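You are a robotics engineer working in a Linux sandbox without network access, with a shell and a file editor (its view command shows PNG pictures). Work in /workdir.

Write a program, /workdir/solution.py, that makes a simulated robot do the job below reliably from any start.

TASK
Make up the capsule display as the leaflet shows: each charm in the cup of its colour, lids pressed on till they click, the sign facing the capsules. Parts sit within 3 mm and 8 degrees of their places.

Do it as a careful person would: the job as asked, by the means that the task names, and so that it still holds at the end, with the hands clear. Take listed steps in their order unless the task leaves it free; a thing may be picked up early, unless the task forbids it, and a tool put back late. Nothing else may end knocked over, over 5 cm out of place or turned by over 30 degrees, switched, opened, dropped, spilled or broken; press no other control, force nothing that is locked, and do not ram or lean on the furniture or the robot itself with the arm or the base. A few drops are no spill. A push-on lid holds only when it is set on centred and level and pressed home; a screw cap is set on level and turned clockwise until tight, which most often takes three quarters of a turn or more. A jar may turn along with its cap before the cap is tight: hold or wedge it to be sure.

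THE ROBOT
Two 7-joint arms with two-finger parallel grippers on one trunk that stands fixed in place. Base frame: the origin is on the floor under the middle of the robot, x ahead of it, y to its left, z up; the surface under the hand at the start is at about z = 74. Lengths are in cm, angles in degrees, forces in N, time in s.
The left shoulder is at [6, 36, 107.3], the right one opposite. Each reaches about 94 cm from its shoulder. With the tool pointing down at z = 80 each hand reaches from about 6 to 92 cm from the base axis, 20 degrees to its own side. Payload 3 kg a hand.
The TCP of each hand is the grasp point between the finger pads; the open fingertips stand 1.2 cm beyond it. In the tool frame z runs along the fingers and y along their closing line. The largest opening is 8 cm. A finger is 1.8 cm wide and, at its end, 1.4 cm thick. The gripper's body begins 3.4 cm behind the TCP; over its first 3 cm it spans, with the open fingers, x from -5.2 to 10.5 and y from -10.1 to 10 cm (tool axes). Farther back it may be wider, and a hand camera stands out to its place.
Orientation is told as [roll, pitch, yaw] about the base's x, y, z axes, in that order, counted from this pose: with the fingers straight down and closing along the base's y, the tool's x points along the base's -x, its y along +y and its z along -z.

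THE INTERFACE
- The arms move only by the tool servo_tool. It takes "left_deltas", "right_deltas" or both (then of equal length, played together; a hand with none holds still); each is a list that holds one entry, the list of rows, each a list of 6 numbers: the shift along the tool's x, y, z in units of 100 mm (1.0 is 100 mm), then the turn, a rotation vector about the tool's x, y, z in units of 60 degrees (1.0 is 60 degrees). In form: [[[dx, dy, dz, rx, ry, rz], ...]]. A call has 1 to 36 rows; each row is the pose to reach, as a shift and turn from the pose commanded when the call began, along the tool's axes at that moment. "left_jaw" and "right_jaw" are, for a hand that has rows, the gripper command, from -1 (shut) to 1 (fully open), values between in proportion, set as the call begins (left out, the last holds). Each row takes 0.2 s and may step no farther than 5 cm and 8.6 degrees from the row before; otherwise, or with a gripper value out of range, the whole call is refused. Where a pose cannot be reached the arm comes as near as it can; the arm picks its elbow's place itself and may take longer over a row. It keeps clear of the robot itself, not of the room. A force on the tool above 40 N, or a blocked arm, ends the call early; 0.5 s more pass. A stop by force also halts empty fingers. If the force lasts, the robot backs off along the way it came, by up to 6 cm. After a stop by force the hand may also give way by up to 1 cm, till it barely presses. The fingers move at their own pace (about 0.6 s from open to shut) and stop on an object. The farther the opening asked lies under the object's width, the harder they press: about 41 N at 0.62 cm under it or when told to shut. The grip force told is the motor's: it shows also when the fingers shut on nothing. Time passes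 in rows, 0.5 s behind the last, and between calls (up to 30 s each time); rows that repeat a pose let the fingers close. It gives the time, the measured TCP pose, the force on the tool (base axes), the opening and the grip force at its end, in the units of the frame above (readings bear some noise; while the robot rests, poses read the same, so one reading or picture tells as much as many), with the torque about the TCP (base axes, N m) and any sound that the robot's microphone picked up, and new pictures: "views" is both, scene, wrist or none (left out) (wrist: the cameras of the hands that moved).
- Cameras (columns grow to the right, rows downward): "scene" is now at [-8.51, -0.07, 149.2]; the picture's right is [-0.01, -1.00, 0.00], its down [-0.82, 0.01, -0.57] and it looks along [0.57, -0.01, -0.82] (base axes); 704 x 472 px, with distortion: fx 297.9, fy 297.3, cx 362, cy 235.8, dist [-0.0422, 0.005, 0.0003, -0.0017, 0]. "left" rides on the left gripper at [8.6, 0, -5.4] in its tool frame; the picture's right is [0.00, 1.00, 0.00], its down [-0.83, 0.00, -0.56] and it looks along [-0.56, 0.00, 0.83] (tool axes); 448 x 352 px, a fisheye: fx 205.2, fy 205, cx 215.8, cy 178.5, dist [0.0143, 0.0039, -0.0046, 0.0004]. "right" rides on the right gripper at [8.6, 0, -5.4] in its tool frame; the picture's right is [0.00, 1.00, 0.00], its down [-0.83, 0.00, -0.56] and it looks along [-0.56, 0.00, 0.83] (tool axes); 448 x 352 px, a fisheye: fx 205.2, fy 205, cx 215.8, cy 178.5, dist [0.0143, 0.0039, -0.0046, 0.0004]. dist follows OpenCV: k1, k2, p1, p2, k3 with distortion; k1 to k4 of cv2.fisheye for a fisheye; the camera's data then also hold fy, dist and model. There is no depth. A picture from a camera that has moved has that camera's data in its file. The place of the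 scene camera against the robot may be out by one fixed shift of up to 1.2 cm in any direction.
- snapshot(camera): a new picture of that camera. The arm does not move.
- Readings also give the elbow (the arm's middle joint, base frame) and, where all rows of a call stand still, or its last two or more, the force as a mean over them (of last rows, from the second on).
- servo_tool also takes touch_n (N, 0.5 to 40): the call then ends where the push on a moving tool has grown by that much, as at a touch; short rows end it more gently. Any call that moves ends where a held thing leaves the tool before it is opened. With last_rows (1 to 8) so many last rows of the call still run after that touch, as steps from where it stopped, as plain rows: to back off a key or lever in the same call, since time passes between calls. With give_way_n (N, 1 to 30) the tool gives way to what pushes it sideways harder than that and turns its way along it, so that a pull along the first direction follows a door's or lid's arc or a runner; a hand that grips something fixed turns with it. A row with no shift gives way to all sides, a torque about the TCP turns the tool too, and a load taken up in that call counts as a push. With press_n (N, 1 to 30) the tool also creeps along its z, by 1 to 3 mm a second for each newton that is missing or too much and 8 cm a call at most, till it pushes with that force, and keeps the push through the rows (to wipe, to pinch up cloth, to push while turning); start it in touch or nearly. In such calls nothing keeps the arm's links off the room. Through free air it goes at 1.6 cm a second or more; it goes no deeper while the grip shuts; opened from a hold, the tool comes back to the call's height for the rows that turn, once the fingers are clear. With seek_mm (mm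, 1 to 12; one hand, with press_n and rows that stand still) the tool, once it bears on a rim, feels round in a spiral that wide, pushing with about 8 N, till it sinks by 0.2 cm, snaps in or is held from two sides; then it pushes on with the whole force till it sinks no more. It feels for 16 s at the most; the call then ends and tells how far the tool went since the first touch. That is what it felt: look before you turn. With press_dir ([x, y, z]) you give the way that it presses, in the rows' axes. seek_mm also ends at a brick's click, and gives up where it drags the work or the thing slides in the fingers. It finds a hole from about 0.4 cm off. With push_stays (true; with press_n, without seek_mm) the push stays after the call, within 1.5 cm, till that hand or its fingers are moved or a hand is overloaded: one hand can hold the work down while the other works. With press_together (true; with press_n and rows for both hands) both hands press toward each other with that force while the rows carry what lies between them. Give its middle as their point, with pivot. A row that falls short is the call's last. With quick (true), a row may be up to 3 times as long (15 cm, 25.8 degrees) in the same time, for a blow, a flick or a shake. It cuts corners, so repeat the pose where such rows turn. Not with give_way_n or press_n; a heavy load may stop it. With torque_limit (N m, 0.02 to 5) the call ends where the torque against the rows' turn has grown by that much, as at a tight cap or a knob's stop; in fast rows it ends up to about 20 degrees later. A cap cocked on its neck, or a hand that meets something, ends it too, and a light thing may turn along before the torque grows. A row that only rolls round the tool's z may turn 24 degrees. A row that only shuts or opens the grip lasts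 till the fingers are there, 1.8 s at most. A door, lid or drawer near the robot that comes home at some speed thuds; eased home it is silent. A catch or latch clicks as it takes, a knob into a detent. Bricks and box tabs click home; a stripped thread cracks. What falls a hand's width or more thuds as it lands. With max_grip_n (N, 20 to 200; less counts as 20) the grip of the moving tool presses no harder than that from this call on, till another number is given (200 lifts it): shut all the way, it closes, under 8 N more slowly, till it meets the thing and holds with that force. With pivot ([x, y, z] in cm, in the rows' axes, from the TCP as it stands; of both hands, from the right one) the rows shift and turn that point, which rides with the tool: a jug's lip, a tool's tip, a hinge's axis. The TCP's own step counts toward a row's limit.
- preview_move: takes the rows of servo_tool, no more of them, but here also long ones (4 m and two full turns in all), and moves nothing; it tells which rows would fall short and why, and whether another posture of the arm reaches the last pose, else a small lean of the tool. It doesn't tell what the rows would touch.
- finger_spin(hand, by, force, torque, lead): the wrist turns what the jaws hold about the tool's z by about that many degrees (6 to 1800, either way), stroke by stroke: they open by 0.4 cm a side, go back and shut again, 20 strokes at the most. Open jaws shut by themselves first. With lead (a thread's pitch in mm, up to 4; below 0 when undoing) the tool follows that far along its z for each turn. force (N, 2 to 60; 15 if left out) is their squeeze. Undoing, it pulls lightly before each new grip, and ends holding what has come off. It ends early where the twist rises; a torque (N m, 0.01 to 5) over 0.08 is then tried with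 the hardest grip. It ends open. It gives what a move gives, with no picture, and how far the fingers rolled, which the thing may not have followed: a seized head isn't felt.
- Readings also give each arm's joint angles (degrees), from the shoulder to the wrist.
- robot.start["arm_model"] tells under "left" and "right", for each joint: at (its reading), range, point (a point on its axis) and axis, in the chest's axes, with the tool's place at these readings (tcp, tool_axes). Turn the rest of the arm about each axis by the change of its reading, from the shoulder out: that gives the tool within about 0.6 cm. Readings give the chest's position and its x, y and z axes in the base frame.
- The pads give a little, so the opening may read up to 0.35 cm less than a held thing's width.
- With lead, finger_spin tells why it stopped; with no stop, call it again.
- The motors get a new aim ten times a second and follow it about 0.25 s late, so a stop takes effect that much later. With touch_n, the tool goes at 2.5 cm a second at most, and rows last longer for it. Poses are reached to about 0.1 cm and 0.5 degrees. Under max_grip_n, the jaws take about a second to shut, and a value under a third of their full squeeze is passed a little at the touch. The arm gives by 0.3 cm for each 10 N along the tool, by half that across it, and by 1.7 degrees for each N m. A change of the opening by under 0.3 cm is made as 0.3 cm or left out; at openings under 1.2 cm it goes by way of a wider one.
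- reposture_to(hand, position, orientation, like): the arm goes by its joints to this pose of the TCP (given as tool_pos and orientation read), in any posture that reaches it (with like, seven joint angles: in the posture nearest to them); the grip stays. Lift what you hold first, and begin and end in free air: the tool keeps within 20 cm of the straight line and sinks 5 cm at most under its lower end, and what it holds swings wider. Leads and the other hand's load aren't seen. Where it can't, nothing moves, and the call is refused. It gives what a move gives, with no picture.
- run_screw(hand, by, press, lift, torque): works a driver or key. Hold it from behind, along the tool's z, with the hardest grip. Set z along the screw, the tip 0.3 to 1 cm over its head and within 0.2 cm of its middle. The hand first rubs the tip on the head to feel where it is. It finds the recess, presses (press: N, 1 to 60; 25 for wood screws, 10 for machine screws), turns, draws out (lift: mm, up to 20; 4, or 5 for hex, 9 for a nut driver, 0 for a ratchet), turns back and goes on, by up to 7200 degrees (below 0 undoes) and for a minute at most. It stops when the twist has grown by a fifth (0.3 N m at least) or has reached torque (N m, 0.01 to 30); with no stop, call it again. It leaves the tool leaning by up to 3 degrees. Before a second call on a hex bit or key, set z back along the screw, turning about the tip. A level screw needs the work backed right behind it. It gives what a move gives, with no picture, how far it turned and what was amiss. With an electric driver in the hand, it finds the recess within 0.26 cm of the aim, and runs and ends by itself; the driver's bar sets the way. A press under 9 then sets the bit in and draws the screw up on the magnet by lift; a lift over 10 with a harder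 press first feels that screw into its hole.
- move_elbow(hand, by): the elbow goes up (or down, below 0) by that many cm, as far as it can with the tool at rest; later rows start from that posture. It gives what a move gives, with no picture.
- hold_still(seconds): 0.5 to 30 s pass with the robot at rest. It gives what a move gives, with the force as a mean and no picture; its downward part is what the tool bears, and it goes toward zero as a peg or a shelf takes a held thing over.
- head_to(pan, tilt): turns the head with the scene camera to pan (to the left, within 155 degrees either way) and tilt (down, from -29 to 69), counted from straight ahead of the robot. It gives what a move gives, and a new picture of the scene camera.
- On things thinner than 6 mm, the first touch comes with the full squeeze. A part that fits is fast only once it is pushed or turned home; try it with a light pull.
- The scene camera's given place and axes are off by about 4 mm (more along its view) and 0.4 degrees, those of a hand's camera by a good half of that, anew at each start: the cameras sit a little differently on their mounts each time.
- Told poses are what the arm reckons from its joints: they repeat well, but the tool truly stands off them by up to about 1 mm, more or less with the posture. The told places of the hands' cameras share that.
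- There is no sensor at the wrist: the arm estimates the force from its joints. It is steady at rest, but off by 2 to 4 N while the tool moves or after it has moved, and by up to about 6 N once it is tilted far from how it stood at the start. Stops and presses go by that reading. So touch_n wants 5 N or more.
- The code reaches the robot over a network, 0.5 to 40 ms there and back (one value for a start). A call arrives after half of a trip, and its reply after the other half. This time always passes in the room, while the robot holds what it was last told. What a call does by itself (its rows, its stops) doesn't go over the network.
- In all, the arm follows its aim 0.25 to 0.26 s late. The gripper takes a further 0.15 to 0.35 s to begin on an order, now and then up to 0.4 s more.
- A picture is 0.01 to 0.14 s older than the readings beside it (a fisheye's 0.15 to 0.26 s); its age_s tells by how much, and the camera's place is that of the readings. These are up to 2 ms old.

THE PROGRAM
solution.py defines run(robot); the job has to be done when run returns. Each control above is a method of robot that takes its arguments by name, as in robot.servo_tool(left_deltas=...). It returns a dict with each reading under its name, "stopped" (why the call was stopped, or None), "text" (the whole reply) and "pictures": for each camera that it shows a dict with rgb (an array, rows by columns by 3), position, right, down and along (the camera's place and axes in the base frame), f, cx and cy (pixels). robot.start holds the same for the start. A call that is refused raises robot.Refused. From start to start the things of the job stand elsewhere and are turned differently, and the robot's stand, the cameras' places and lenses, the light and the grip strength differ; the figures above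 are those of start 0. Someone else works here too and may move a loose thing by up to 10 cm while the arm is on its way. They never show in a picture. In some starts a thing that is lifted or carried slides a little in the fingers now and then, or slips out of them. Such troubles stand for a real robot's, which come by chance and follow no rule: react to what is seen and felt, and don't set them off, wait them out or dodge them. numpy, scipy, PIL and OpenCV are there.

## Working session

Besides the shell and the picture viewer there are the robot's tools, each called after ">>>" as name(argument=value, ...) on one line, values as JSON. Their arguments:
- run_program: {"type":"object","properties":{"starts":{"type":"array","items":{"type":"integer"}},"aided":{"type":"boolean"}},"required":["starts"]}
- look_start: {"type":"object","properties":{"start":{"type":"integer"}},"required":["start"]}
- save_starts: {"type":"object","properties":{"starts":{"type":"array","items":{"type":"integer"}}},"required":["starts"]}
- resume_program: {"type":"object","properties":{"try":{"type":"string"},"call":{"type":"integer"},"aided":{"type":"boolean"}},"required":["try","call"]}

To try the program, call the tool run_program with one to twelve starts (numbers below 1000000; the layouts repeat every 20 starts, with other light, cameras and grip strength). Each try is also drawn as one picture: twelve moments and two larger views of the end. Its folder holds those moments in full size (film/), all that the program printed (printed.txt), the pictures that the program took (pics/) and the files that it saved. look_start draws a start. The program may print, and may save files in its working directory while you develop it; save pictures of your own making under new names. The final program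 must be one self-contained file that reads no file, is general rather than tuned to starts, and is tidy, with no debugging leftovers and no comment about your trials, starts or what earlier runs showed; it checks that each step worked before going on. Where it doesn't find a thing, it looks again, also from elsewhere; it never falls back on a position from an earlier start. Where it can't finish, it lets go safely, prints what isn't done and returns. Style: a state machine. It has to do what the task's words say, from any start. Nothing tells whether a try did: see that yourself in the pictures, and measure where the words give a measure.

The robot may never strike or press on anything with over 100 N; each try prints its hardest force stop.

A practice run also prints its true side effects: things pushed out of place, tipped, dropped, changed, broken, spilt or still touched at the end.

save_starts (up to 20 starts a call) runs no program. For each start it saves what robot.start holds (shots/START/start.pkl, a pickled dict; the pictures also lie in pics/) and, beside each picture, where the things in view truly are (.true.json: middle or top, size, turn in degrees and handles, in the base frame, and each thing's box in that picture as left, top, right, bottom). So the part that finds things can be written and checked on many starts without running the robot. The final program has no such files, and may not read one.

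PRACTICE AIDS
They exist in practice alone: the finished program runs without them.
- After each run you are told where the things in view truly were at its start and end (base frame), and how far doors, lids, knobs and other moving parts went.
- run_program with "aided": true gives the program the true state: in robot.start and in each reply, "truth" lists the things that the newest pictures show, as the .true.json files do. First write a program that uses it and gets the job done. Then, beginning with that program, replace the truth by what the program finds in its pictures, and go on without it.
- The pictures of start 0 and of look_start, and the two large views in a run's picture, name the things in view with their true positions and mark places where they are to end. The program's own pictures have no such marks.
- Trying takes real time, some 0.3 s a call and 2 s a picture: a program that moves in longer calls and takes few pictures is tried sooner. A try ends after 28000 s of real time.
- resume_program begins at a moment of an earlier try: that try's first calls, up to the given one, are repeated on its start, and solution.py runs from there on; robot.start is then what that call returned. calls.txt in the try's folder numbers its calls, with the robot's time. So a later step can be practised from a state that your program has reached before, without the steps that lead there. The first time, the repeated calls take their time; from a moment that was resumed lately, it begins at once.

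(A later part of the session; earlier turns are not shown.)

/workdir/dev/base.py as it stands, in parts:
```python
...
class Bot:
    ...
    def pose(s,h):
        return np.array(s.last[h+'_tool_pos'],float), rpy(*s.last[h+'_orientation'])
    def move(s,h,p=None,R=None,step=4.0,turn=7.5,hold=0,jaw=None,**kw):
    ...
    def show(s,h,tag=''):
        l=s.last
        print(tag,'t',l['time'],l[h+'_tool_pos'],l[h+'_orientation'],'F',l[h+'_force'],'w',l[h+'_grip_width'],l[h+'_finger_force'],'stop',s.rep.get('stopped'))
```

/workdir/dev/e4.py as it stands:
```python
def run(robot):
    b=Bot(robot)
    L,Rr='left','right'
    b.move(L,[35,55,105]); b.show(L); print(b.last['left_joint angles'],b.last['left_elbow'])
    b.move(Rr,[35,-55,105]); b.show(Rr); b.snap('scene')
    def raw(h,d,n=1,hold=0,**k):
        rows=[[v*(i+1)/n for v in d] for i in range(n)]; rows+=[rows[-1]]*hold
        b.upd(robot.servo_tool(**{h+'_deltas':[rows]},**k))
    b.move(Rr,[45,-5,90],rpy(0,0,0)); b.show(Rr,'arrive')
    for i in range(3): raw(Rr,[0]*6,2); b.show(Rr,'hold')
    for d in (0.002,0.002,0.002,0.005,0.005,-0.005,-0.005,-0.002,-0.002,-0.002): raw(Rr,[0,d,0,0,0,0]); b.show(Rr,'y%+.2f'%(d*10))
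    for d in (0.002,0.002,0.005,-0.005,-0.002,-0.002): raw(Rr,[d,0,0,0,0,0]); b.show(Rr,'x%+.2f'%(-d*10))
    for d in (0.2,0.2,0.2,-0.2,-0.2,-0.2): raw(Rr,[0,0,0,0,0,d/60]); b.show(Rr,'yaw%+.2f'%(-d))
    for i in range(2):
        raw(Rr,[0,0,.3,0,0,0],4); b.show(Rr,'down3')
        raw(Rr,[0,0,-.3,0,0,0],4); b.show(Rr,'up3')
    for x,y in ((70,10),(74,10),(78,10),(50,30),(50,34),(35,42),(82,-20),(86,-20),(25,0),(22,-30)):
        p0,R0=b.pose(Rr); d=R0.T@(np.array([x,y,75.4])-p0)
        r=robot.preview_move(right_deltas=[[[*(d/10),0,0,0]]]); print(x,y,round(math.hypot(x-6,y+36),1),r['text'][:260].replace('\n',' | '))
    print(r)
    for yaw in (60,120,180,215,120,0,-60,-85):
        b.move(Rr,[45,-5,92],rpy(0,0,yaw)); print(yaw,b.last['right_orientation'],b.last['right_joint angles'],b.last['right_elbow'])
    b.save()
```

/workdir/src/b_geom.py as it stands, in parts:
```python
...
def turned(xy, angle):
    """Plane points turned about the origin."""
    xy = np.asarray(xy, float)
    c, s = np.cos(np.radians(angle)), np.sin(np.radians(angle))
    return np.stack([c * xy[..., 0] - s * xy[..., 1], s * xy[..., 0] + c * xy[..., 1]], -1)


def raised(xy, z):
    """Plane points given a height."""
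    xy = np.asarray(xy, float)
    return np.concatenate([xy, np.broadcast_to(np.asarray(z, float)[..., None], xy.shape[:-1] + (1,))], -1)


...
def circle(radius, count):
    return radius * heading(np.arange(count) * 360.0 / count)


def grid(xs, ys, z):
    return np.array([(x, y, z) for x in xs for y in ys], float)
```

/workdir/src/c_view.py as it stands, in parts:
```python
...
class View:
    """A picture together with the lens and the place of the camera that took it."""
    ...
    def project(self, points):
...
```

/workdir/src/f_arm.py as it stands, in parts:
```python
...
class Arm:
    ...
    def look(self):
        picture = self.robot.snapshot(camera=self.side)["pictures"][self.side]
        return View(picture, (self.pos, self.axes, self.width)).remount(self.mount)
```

```bash
cd /workdir; cat > dev/ds.py <<'E'
import pickle,glob,sys,os,time
import numpy as np, cv2
def load_src(*names):
    g={}
    src=''.join(open(f).read() for f in sorted(glob.glob('/workdir/src/*.py')))
    import types
    m=types.ModuleType('sol'); sys.modules['sol']=m
    open('/tmp/sol_src.py','w').write(src)
    exec(compile(src,'/tmp/sol_src.py','exec'),m.__dict__)
    return m
S=load_src()
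def mkview(l):
    if l['cam']=='scene': return S.View(l['pic'])
    st=l['state'];h=l['cam']
    R=S.Rotation.from_euler('xyz',st[h+'_orientation'],degrees=True).as_matrix()@S.TOOL_DOWN
    return S.View(l['pic'],(np.array(st[h+'_tool_pos']),R,st[h+'_grip_width']))
def logs(pat): return {os.path.basename(os.path.dirname(f)):pickle.load(open(f,'rb')) for f in sorted(glob.glob(f'/workdir/runs/{pat}/log.pkl'))}
def sheet(ims,cols,path,labels=None):
    h=max(i.shape[0] for i in ims);w=max(i.shape[1] for i in ims); out=[]
    for k,i in enumerate(ims):
        if i.ndim==2: i=np.dstack([i]*3)
        o=np.zeros((h,w,3),np.uint8); o[:i.shape[0],:i.shape[1]]=np.clip(i,0,255)
        if labels: cv2.putText(o,str(labels[k]),(3,14),0,0.45,(255,0,0),1)
        out.append(o)
    while len(out)%cols: out.append(out[0]*0)
    cv2.imwrite(path,np.vstack([np.hstack(out[k:k+cols]) for k in range(0,len(out),cols)])[...,::-1])
def crop(v,P,r,sc):
    c=v.project(P); M=np.array([[sc,0,(r-c[0])*sc],[0,sc,(r-c[1])*sc]],float)
    return cv2.warpAffine(v.rgb,M,(int(2*r*sc),int(2*r*sc)),flags=cv2.INTER_CUBIC), (lambda uv:(np.asarray(uv)-c+r)*sc)
E
cat > /tmp/t.py <<'E'
import sys; sys.path.insert(0,'/workdir/dev')
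from ds import *
D=logs('00[78]_*'); ims=[];lab=[]
for n,log in D.items():
    for want in ('nadir heart','nadir star','nadir dice','nadir bear','nadir capsule cup','nadir capsule lid','pre capsule lid'):
        l=[l for l in log if l['tag'].startswith(want)][0]; v=mkview(l); t=l['thing']
        r=30 if 'charm' in t['name'] else 60
        ims.append(crop(v,t['centre'],r,110/r)[0]); lab.append(n[9:]+l['cam'][0])
sheet(ims,7,'/workdir/v/a.png',lab)
E
python3 /tmp/t.py
```

```text
(no output)
```

View /workdir/v/a.png

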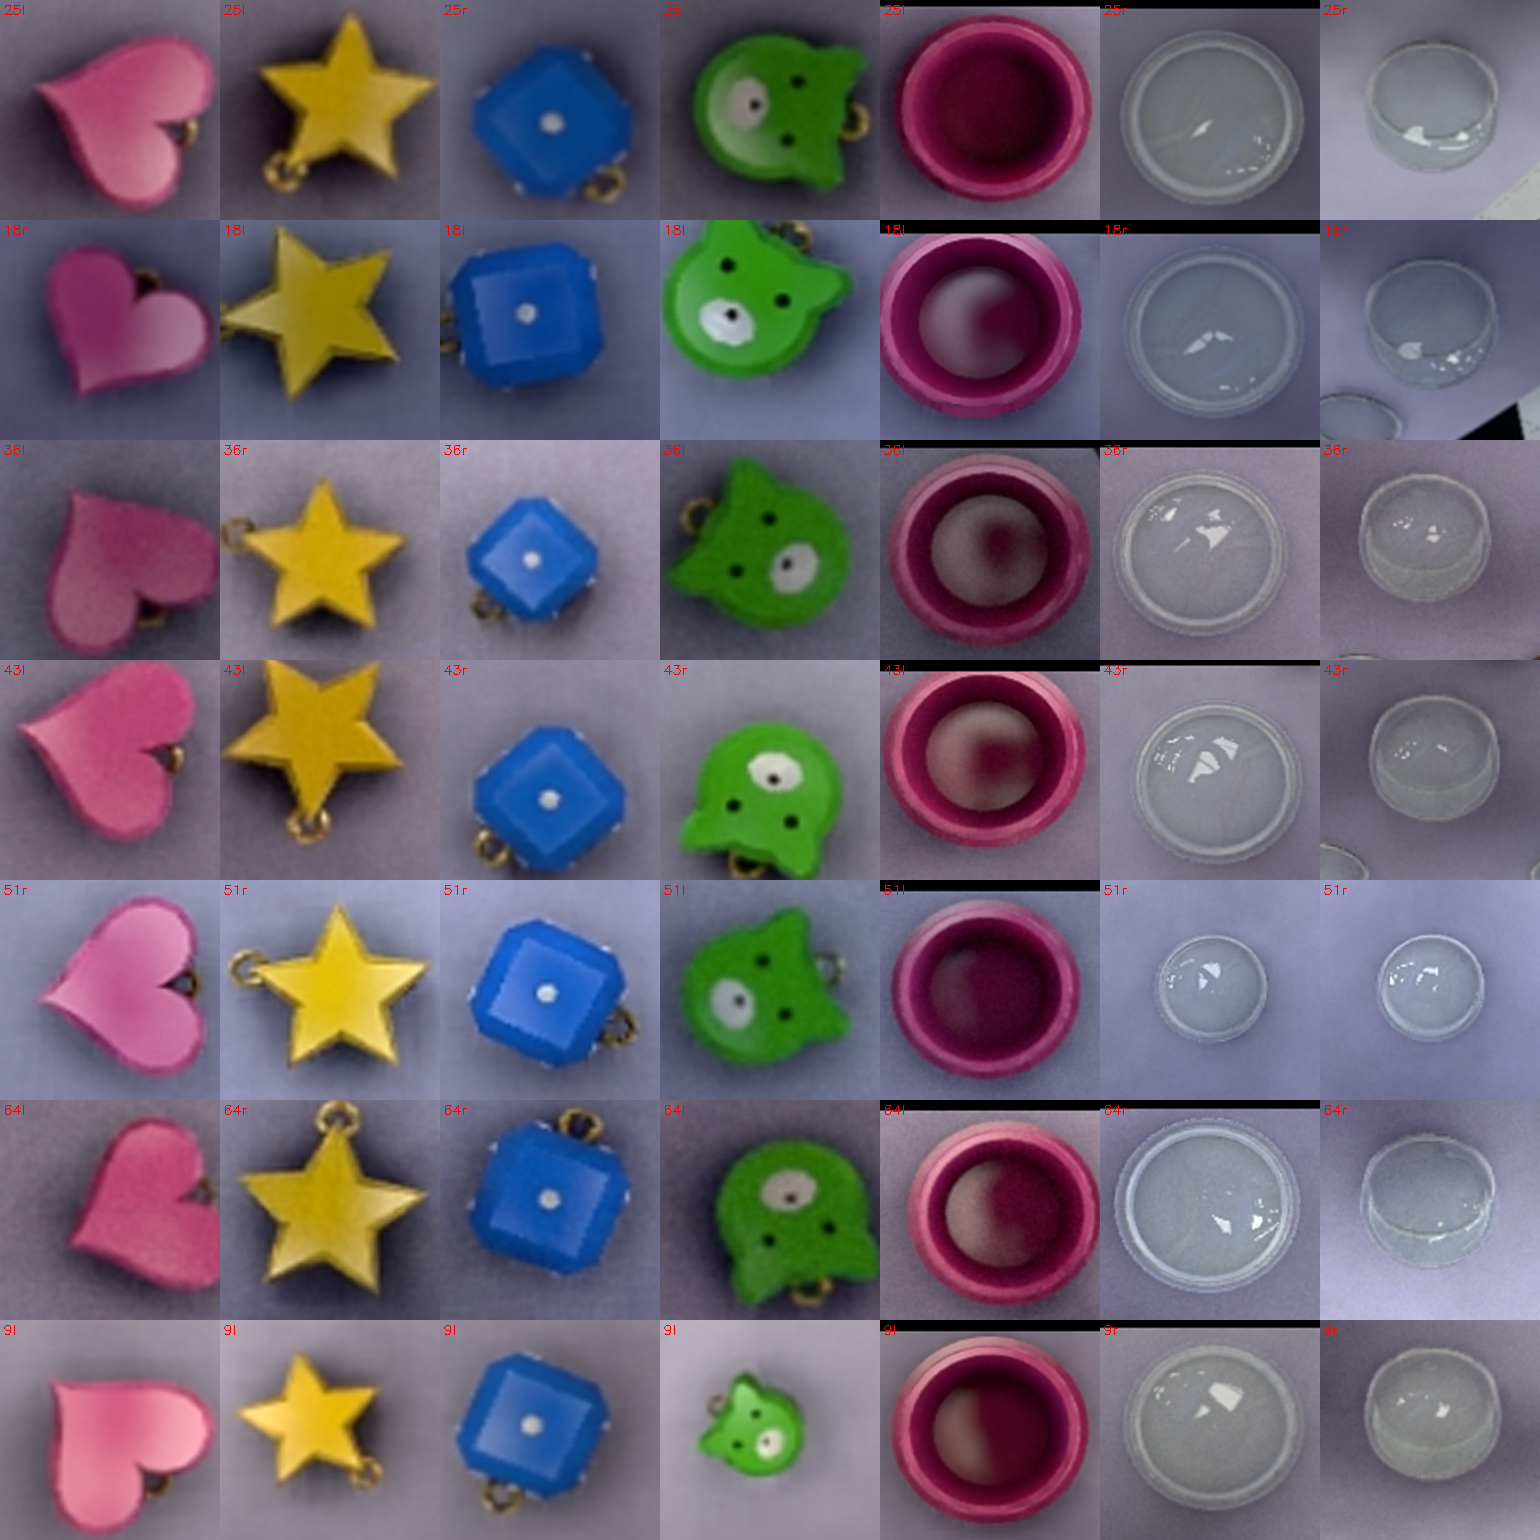

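```bash
cd /workdir; cat > /tmp/t.py <<'E'
import sys; sys.path.insert(0,'/workdir/dev')
from ds import *
D=logs('00[78]_*')
def chroma(rgb):
    l=np.log(rgb.astype(np.float32)+12); return np.dstack([l[...,0]-l[...,1],l[...,2]-l[...,1]])
ims=[];lab=[]
for n,log in D.items():
    for l in (log[0],log[1],log[3]):
        v=mkview(l); c=chroma(cv2.GaussianBlur(v.rgb,(0,0),0.8))
        T=log[0]['truth']; B=[t for t in T if 'block' in t['name']][0]
        def at(P):
            uv=np.rint(v.project(P)).astype(int).reshape(-1,2); ok=(uv>=0).all(1)&(uv<v.size).all(1); uv=uv[ok]
            return np.median(c[uv[:,1],uv[:,0]],0) if len(uv) else np.full(2,np.nan), np.median(v.rgb[uv[:,1],uv[:,0]],0) if len(uv) else 0
        bx=np.array(B['centre'][:2])
        tab,trgb=at(S.grid(bx[0]+np.linspace(-18,5,20),bx[1]+np.linspace(-25,30,20),74))
        wood,_=at(S.raised(bx+S.turned(S.grid(np.linspace(-13,13,20),[1.5,2.5,5],0)[:,:2],B['yaw']),76.5))
        o=f"{n[9:]:>3}{l['cam'][0]} tab {trgb} {tab.round(2)} wood {(wood-tab).round(2)}"
        for k in ('heart','star c','dice','bear','lid'):
            ts=[t for t in T if k in t['name']]
            if ts: o+=f" {k[:4]} {(at(np.array([t['centre'] for t in ts])+S.raised(S.circle(.5 if k!='lid' else 1.3,12),.5)[:,None])[0]-tab).round(2)}"
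        print(o)
        if l['tag']!='block':
            d=c-tab; ims.append(np.dstack([128+d[...,0]*300,128+0*d[...,0],128+d[...,1]*300])[:352,-560 if l['cam']=='scene' else 0:][:,:448]); lab.append(n)
sheet(ims[:8],4,'/workdir/v/a.png',lab)
E
python3 /tmp/t.py 2>&1 | sed 's/  */ /g'
```

```text
 25s tab [181. 166. 177.] [0.07 0.1 ] wood [ 0.16 -0.53] hear [0.28 0.08] star [ 0.05 -0.17] dice [-0.09 0.13] bear [-0.12 -0.17] lid [-0.04 -0.06]
 25l tab [175. 162. 178.5] [0.05 0.11] wood [ 0.18 -0.56] hear [0.65 0.2 ] star [ 0.14 -1.36] dice [-0.48 0.37] bear [-0.31 -0.48] lid [-0.05 -0.08]
 25l tab [180. 152.5 99. ] [ 0.17 -0.26] wood [ 0.05 -0.19] hear [nan nan] star [nan nan] dice [nan nan] bear [nan nan] lid [-0.19 0.3 ]
 18s tab [138. 136. 163.5] [0.01 0.18] wood [ 0.17 -0.53] hear [0.24 0.09] star [ 0.08 -0.29] dice [-0.07 0.08] bear [-0.28 -0.34] lid [-0.04 -0.03]
 18l tab [133. 135. 169.] [-0.03 0.22] wood [ 0.19 -0.54] hear [0.74 0.36] star [ 0.11 -0.53] dice [-0.42 0.31] bear [-0.6 -0.87] lid [-0.05 -0.06]
 18l tab [122. 121.5 136. ] [-0.02 0.2 ] wood [ 0.19 -0.56] hear [0.79 0.4 ] star [nan nan] dice [nan nan] bear [-0.85 -1.32] lid [-0.06 -0.05]
 36s tab [159. 154. 176.] [0.02 0.15] wood [ 0.16 -0.51] hear [0.52 0.18] star [ 0.13 -1.02] dice [-0.7 0.03] bear [-0.65 -1.12] lid [-0.05 -0.06]
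 36l tab [136. 130. 151.] [0.02 0.15] wood [ 0.17 -0.52] hear [0.64 0.19] star [ 0.15 -1.07] dice [-0.51 0.39] bear [-0.37 -0.55] lid [-0.05 -0.06]
 36l tab [129. 113. 77.] [ 0.14 -0.24] wood [ 0.04 -0.11] hear [nan nan] star [ 0.04 -1.48] dice [-0.83 0.84] bear [nan nan] lid [-0.14 0.24]
 43s tab [161. 151.5 173. ] [0.04 0.15] wood [ 0.16 -0.51] hear [0.43 0.12] star [ 0.05 -0.21] dice [-0.25 0.24] bear [-0.3 -0.42] lid [-0.05 -0.06]
 43l tab [168. 151. 171.5] [0.08 0.13] wood [ 0.16 -0.52] hear [nan nan] star [ 0.12 -0.63] dice [nan nan] bear [-0.62 -1.05] lid [-0.05 -0.07]
 43l tab [164. 136.5 106.5] [0.09 0. ] wood [ 0.17 -0.42] hear [nan nan] star [nan nan] dice [nan nan] bear [nan nan] lid [nan nan]
 51s tab [174. 167. 195.] [0.01 0.17] wood [ 0.16 -0.5 ] hear [0.52 0.16] star [ 0.12 -1.02] dice [-0.55 0.35] bear [-0.4 -0.63] lid [-0.05 -0.06]
 51l tab [145. 145. 172.] [-0.03 0.19] wood [ 0.16 -0.5 ] hear [0.45 0.13] star [ 0.03 -0.19] dice [-0.38 0.31] bear [-0.32 -0.46] lid [-0.05 -0.05]
 51l tab [153. 140. 105.] [ 0.06 -0.08] wood [ 0.06 -0.21] hear [nan nan] star [nan nan] dice [nan nan] bear [nan nan] lid [nan nan]
 64s tab [201. 167. 175.5] [0.16 0.09] wood [ 0.16 -0.5 ] hear [0.56 0.17] star [ 0.16 -1.04] dice [-0.22 0.26] bear [-0.57 -0.8 ] lid [-0.04 -0.05]
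 64l tab [184. 160.5 172.5] [0.09 0.11] wood [ 0.16 -0.5 ] hear [0.53 0.18] star [ 0.08 -0.38] dice [-0.37 0.32] bear [-0.36 -0.53] lid [-0.06 -0.07]
 64l tab [174. 145. 103.] [ 0.18 -0.15] wood [ 0.08 -0.26] hear [0.57 0.47] star [ 0.01 -0.28] dice [-0.69 0.65] bear [-0.74 -0.75] lid [nan nan]
 9s tab [134. 120.5 124. ] [0.08 0.07] wood [ 0.16 -0.5 ] hear [0.3 0.09] star [ 0.11 -0.58] dice [-0.25 0.25] bear [-0.37 -0.55] lid [-0.05 -0.05]
 9l tab [169.5 153.5 157. ] [0.06 0.09] wood [ 0.16 -0.53] hear [0.55 0.16] star [ 0.14 -1.01] dice [-0.7 0.43] bear [-0.4 -0.61] lid [-0.06 -0.06]
 9l tab [163.5 134. 86. ] [ 0.2 -0.39] wood [ 0.04 -0.09] hear [nan nan] star [ 0.01 -1.07] dice [nan nan] bear [nan nan] lid [-0.21 0.42]
```

View /workdir/v/a.png

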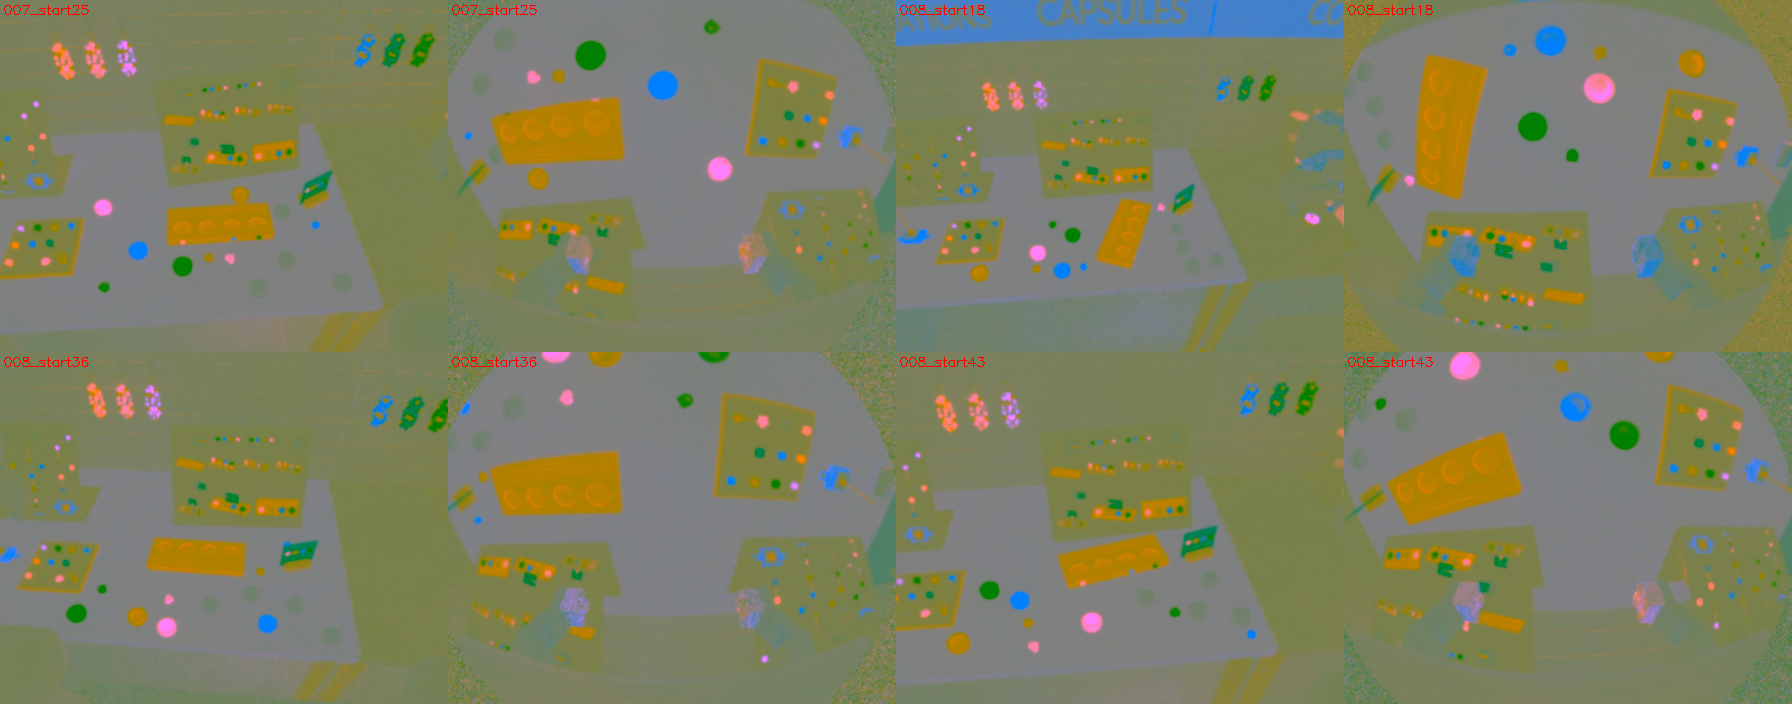

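```bash
cd /workdir; cat > /tmp/t.py <<'E'
import sys; sys.path.insert(0,'/workdir/dev')
from ds import *
D=logs('00[78]_*'); D.update(logs('005*'))
def chroma(rgb):
    l=np.log(rgb.astype(np.float32)+15); return np.dstack([l[...,0]-l[...,1],l[...,2]-l[...,1]])
H=np.zeros((500,500,3),np.float32);N=np.zeros((500,500))
for n,log in D.items():
    for l in log[1:]:
        rgb=l['pic']['rgb'][:230]; c=chroma(cv2.GaussianBlur(rgb,(0,0),0.7)); ok=rgb.max(2)>45
        m=ok&(c.sum(2)>.1)&(c[...,1]>0.02)&(c[...,1]<.33)&(abs(c[...,0]-.05)<.2)
        if m.sum()<1000: continue
        d=(c-np.median(c[m],0))[ok]; i=np.clip((250-d[:,1]*120).astype(int),0,499); j=np.clip((250+d[:,0]*120).astype(int),0,499)
        np.add.at(H,(i,j),rgb[ok]); np.add.at(N,(i,j),1)
im=H/np.maximum(N,1)[...,None]*np.clip(np.log10(N+1)/2.2,0,1.4)[...,None]
im=cv2.resize(np.clip(im,0,255).astype(np.uint8),(1000,1000),interpolation=0)
for k in range(-4,5):
    p=int(500+k*120); cv2.line(im,(p,0),(p,999),(70,70,70)); cv2.line(im,(0,p),(999,p),(70,70,70)); cv2.putText(im,str(k/2),(p,15),0,.5,(255,255,255)); cv2.putText(im,str(-k/2),(0,p),0,.5,(255,255,255))
cv2.imwrite('/workdir/v/a.png',im[...,::-1])
for s in range(20):
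    d=pickle.load(open(f'/workdir/shots/{s}/start.pkl','rb')); T=__import__('json').load(open(f'/workdir/shots/{s}/pics/000_scene.true.json'))['things']
    bx=T[0]['centre']; o=''
    for cam,p in d['pictures'].items():
        v=S.View(p); uv=np.rint(v.project(S.grid(bx[0]+np.linspace(-18,8,20),bx[1]+np.linspace(-25,30,20),74))).astype(int); uv=uv[(uv>=0).all(1)&(uv<v.size).all(1)]
        c=chroma(cv2.GaussianBlur(v.rgb,(0,0),1))[uv[:,1],uv[:,0]]; c=c[v.rgb[uv[:,1],uv[:,0]].max(1)>60]
        k=(np.linalg.norm(c[:,None]-c[None],axis=2)<.03).sum(1).argmax(); o+=f' {cam} {c[k].round(2)}'
    print(s,o)
E
python3 /tmp/t.py 2>&1 | sed 's/  */ /g'
```

```text
0 scene [0.03 0.14] right [0.01 0.12] left [0.02 0.13]
1 scene [0.01 0.18] right [0.04 0.13] left [0.02 0.16]
2 scene [0.03 0.13] right [0.04 0.12] left [0.03 0.13]
3 scene [0.04 0.18] right [0.03 0.18] left [-0.1 0.26]
4 scene [0.07 0.11] right [0.09 0.11] left [0.06 0.13]
5 scene [-0.06 0.23] right [0.02 0.19] left [-0.01 0.18]
6 scene [0.07 0.14] right [0.05 0.12] left [0.07 0.16]
7 scene [0.04 0.13] right [0.09 0.11] left [0.04 0.13]
8 scene [0.07 0.11] right [0.01 0.13] left [0.05 0.12]
9 scene [0.08 0.07] right [0.04 0.09] left [0.06 0.09]
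10 scene [0.01 0.11] right [0.11 0.05] left [0.04 0.11]
11 scene [0.04 0.13] right [0.08 0.12] left [0.08 0.13]
12 scene [-0.01 0.2 ] right [0.01 0.18] left [0.01 0.19]
13 scene [0.02 0.16] right [0.03 0.14] left [0.01 0.17]
14 scene [0.03 0.16] right [0.01 0.15] left [-0.01 0.16]
15 scene [0.08 0.12] right [0.09 0.11] left [0.02 0.13]
16 scene [0.06 0.1 ] right [0.07 0.06] left [0.08 0.07]
17 scene [0.02 0.14] right [-0.04 0.17] left [0.01 0.16]
18 scene [0.01 0.18] right [0. 0.2] left [-0.03 0.21]
19 scene [0.04 0.15] right [0.06 0.14] left [0.09 0.13]
```

View /workdir/v/a.png

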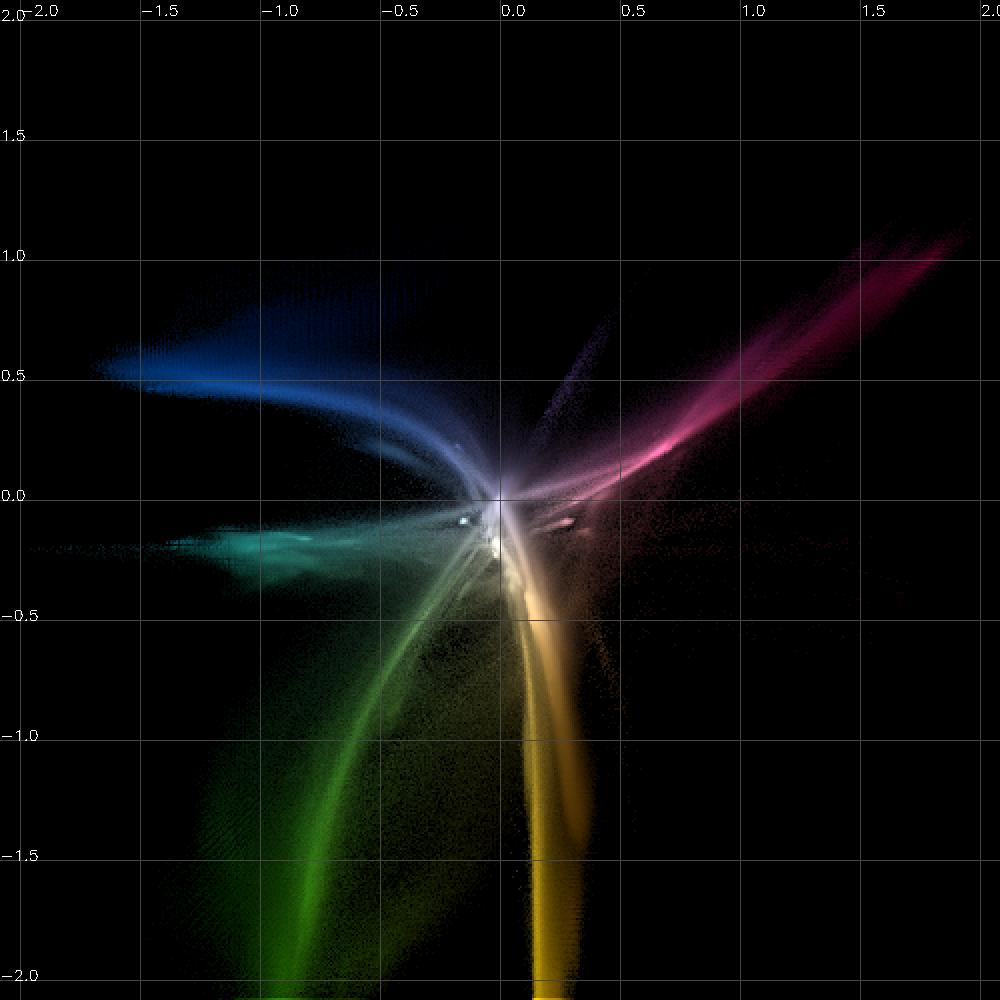

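```bash
cd /workdir && ls -la . src dev runs && cat src/a_head.py src/b_geom.py src/c_view.py
```

```text
.:
total 88
drwxr-xr-x  9 agent agent  4096 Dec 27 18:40 .
drwxr-xr-x 22 root  root   4096 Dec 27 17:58 ..
drwxr-xr-x  2 agent agent  4096 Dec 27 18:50 dev
drwxr-xr-x  2 agent agent  4096 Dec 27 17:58 pics
drwxr-xr-x 14 agent agent  4096 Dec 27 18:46 runs
drwxr-xr-x 22 agent agent  4096 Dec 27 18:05 shots
-rw-r--r--  1 agent agent 16514 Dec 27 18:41 solution.py
drwxr-xr-x  2 agent agent  4096 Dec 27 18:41 src
drwxr-xr-x  3 agent agent  4096 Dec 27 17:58 start0
-rw-r--r--  1 agent agent   728 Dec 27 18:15 survey.py
-rw-r--r--  1 agent agent 25785 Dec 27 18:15 survey.txt
drwxr-xr-x  2 agent agent  4096 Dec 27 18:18 v

dev:
total 48
drwxr-xr-x 2 agent agent 4096 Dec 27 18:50 .
drwxr-xr-x 9 agent agent 4096 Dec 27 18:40 ..
-rw-r--r-- 1 agent agent 1773 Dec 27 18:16 base.py
-rw-r--r-- 1 agent agent 2041 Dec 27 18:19 cam.py
-rw-r--r-- 1 agent agent 1505 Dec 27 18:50 ds.py
-rw-r--r-- 1 agent agent 1517 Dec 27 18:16 e1.py
-rw-r--r-- 1 agent agent 1681 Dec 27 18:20 e2.py
-rw-r--r-- 1 agent agent 3679 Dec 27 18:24 e3.py
-rw-r--r-- 1 agent agent 1464 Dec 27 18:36 e4.py
-rw-r--r-- 1 agent agent 2758 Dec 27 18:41 e5.py
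-rw-r--r-- 1 agent agent  652 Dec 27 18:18 mont.py
-rw-r--r-- 1 agent agent 1552 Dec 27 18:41 rec.py

runs:
total 56
drwxr-xr-x 14 agent agent 4096 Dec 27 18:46 .
drwxr-xr-x  9 agent agent 4096 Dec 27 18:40 ..
drwxr-xr-x  3 agent agent 4096 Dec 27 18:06 002_start1
drwxr-xr-x  4 agent agent 4096 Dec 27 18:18 003_start0
drwxr-xr-x  4 agent agent 4096 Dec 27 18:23 004_start0
drwxr-xr-x  4 agent agent 4096 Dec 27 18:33 005_start0
drwxr-xr-x  4 agent agent 4096 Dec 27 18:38 006_start8
drwxr-xr-x  4 agent agent 4096 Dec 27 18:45 007_start25
drwxr-xr-x  4 agent agent 4096 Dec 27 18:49 008_start18
drwxr-xr-x  4 agent agent 4096 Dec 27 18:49 008_start36
drwxr-xr-x  4 agent agent 4096 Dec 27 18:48 008_start43
drwxr-xr-x  4 agent agent 4096 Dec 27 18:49 008_start51
drwxr-xr-x  4 agent agent 4096 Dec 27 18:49 008_start64
drwxr-xr-x  4 agent agent 4096 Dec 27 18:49 008_start9

src:
total 32
drwxr-xr-x 2 agent agent 4096 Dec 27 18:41 .
drwxr-xr-x 9 agent agent 4096 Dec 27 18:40 ..
-rw-r--r-- 1 agent agent 1319 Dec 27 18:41 a_head.py
-rw-r--r-- 1 agent agent 1160 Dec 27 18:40 b_geom.py
-rw-r--r-- 1 agent agent 2738 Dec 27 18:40 c_view.py
-rw-r--r-- 1 agent agent 2808 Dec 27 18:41 e_room.py
-rw-r--r-- 1 agent agent 4179 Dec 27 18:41 f_arm.py
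"""Make up the capsule display as its leaflet shows: cups, charms, lids, sign.

Lengths are in cm and angles in degrees, in the robot's base frame unless said otherwise.
"""
import math
from dataclasses import dataclass, field

import cv2
import numpy as np
from scipy import ndimage
from scipy.optimize import least_squares
from scipy.spatial.transform import Rotation

# ---------------------------------------------------------------------------- the kit
TABLE_Z = 74.0
COLOURS = ("pink", "yellow", "blue", "green")   # the leaflet's order, along the block's x

# The block's x runs along the row of wells, its y from the wells to the sign's slot.
BLOCK_HALF = (14.2, 5.6)
BLOCK_Z = TABLE_Z + 2.5
WELL_R, WELL_PITCH, WELL_Y, WELL_Z = 2.42, 6.8, -1.8, TABLE_Z + 1.4
SLOT_HALF, SLOT_Y = (5.12, 0.19), 3.8

CUP_R, CUP_H = 2.35, 2.7
LID_R, LID_H = 2.4, 2.6
SIGN_HALF, SIGN_H = (5.0, 0.15), 8.5
REST_HALF, REST_H, REST_SEAT = (4.0, 2.5), 2.2, 0.6
LEAFLET_H, LEAFLET_DEPTH, LEAFLET_RISE = 26.5, 19.5, 2.0

# ---------------------------------------------------------------------------- the robot
HANDS = ("left", "right")
TOOL_DOWN = np.diag([-1.0, 1.0, -1.0])
TIP = 1.2                      # the fingertips beyond the TCP
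REACH = (23.0, 78.0)           # level distance from a shoulder that a hand pointing down works at


# ---------------------------------------------------------------------------- geometry
def wrap(angle):
    return (angle + 180.0) % 360.0 - 180.0


def heading(angle):
    a = np.radians(angle)
    return np.stack([np.cos(a), np.sin(a)], -1)


def turned(xy, angle):
    """Plane points turned about the origin."""
    xy = np.asarray(xy, float)
    c, s = np.cos(np.radians(angle)), np.sin(np.radians(angle))
    return np.stack([c * xy[..., 0] - s * xy[..., 1], s * xy[..., 0] + c * xy[..., 1]], -1)


def raised(xy, z):
    """Plane points given a height."""
    xy = np.asarray(xy, float)
    return np.concatenate([xy, np.broadcast_to(np.asarray(z, float)[..., None], xy.shape[:-1] + (1,))], -1)


def spin(vector):
    return Rotation.from_rotvec(vector, degrees=True).as_matrix()


def tool_axes(yaw, pitch=0.0):
    """The axes of a hand that points down, turned by yaw and leant about its closing line."""
    return spin([0, 0, yaw]) @ spin([0, pitch, 0]) @ TOOL_DOWN


def circle(radius, count):
    return radius * heading(np.arange(count) * 360.0 / count)


def grid(xs, ys, z):
    return np.array([(x, y, z) for x in xs for y in ys], float)


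# ---------------------------------------------------------------------------- cameras
class View:
    """A picture together with the lens and the place of the camera that took it."""

    def __init__(self, picture, tool=None):
        self.rgb = picture["rgb"]
        self.size = np.array(self.rgb.shape[1::-1])
        self.focal = np.array([picture["f"], picture.get("fy", picture["f"])], float)
        self.centre = np.array([picture["cx"], picture["cy"]], float)
        self.dist = np.array(picture.get("dist", np.zeros(5)), float)
        self.fisheye = picture.get("model") == "fisheye"
        self.tool = tool
        told = np.column_stack([picture["right"], picture["down"], picture["along"]])
        self.told = np.array(picture["position"], float), Rotation.from_matrix(told).as_matrix()
        self.pos, self.axes = self.told

    def remount(self, error):
        """Apply the camera's mounting error: a shift and a turn in its own axes."""
        self.pos = self.told[0] + self.told[1] @ error[:3]
        self.axes = self.told[1] @ spin(error[3:])
        return self

    def project(self, points):
        q = (np.asarray(points, float) - self.pos) @ self.axes
        x, y, z, k = q[..., 0], q[..., 1], q[..., 2], self.dist
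        if self.fisheye:
            r = np.hypot(x, y) + 1e-9
            t = np.arctan2(r, z)
            scale = t * np.polyval([k[3], k[2], k[1], k[0], 1], np.minimum(t, 1.6) ** 2) / r
            return np.stack([x * scale, y * scale], -1) * self.focal + self.centre
        x, y = x / np.maximum(z, 1e-3), y / np.maximum(z, 1e-3)
        r2 = np.minimum(x * x + y * y, 4.0)
        scale = np.polyval([k[4], k[1], k[0], 1], r2)
        return np.stack([x * scale + 2 * k[2] * x * y + k[3] * (r2 + 2 * x * x),
                         y * scale + k[2] * (r2 + 2 * y * y) + 2 * k[3] * x * y], -1) * self.focal + self.centre

    def rays(self, pixels):
        m, k = (np.asarray(pixels, float) - self.centre) / self.focal, self.dist
        if self.fisheye:
            r = np.linalg.norm(m, axis=-1, keepdims=True) + 1e-9
            t = r
            for _ in range(5):
                t = r / np.polyval([k[3], k[2], k[1], k[0], 1], t * t)
            q = np.concatenate([m * np.sin(t) / r, np.cos(t)], -1)
        else:
            q = raised(cv2.undistortPoints(m.reshape(-1, 1, 2), np.eye(3), k).reshape(m.shape), 1.0)
            q /= np.linalg.norm(q, axis=-1, keepdims=True)
        return q @ self.axes.T

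    def on_level(self, pixels, z):
        """Where the rays through these pixels meet the level plane at z."""
        rays = self.rays(pixels)
        reach = (z - self.pos[2]) / np.minimum(rays[..., 2:], -1e-3)
        return (self.pos + rays * reach)[..., :2]
```

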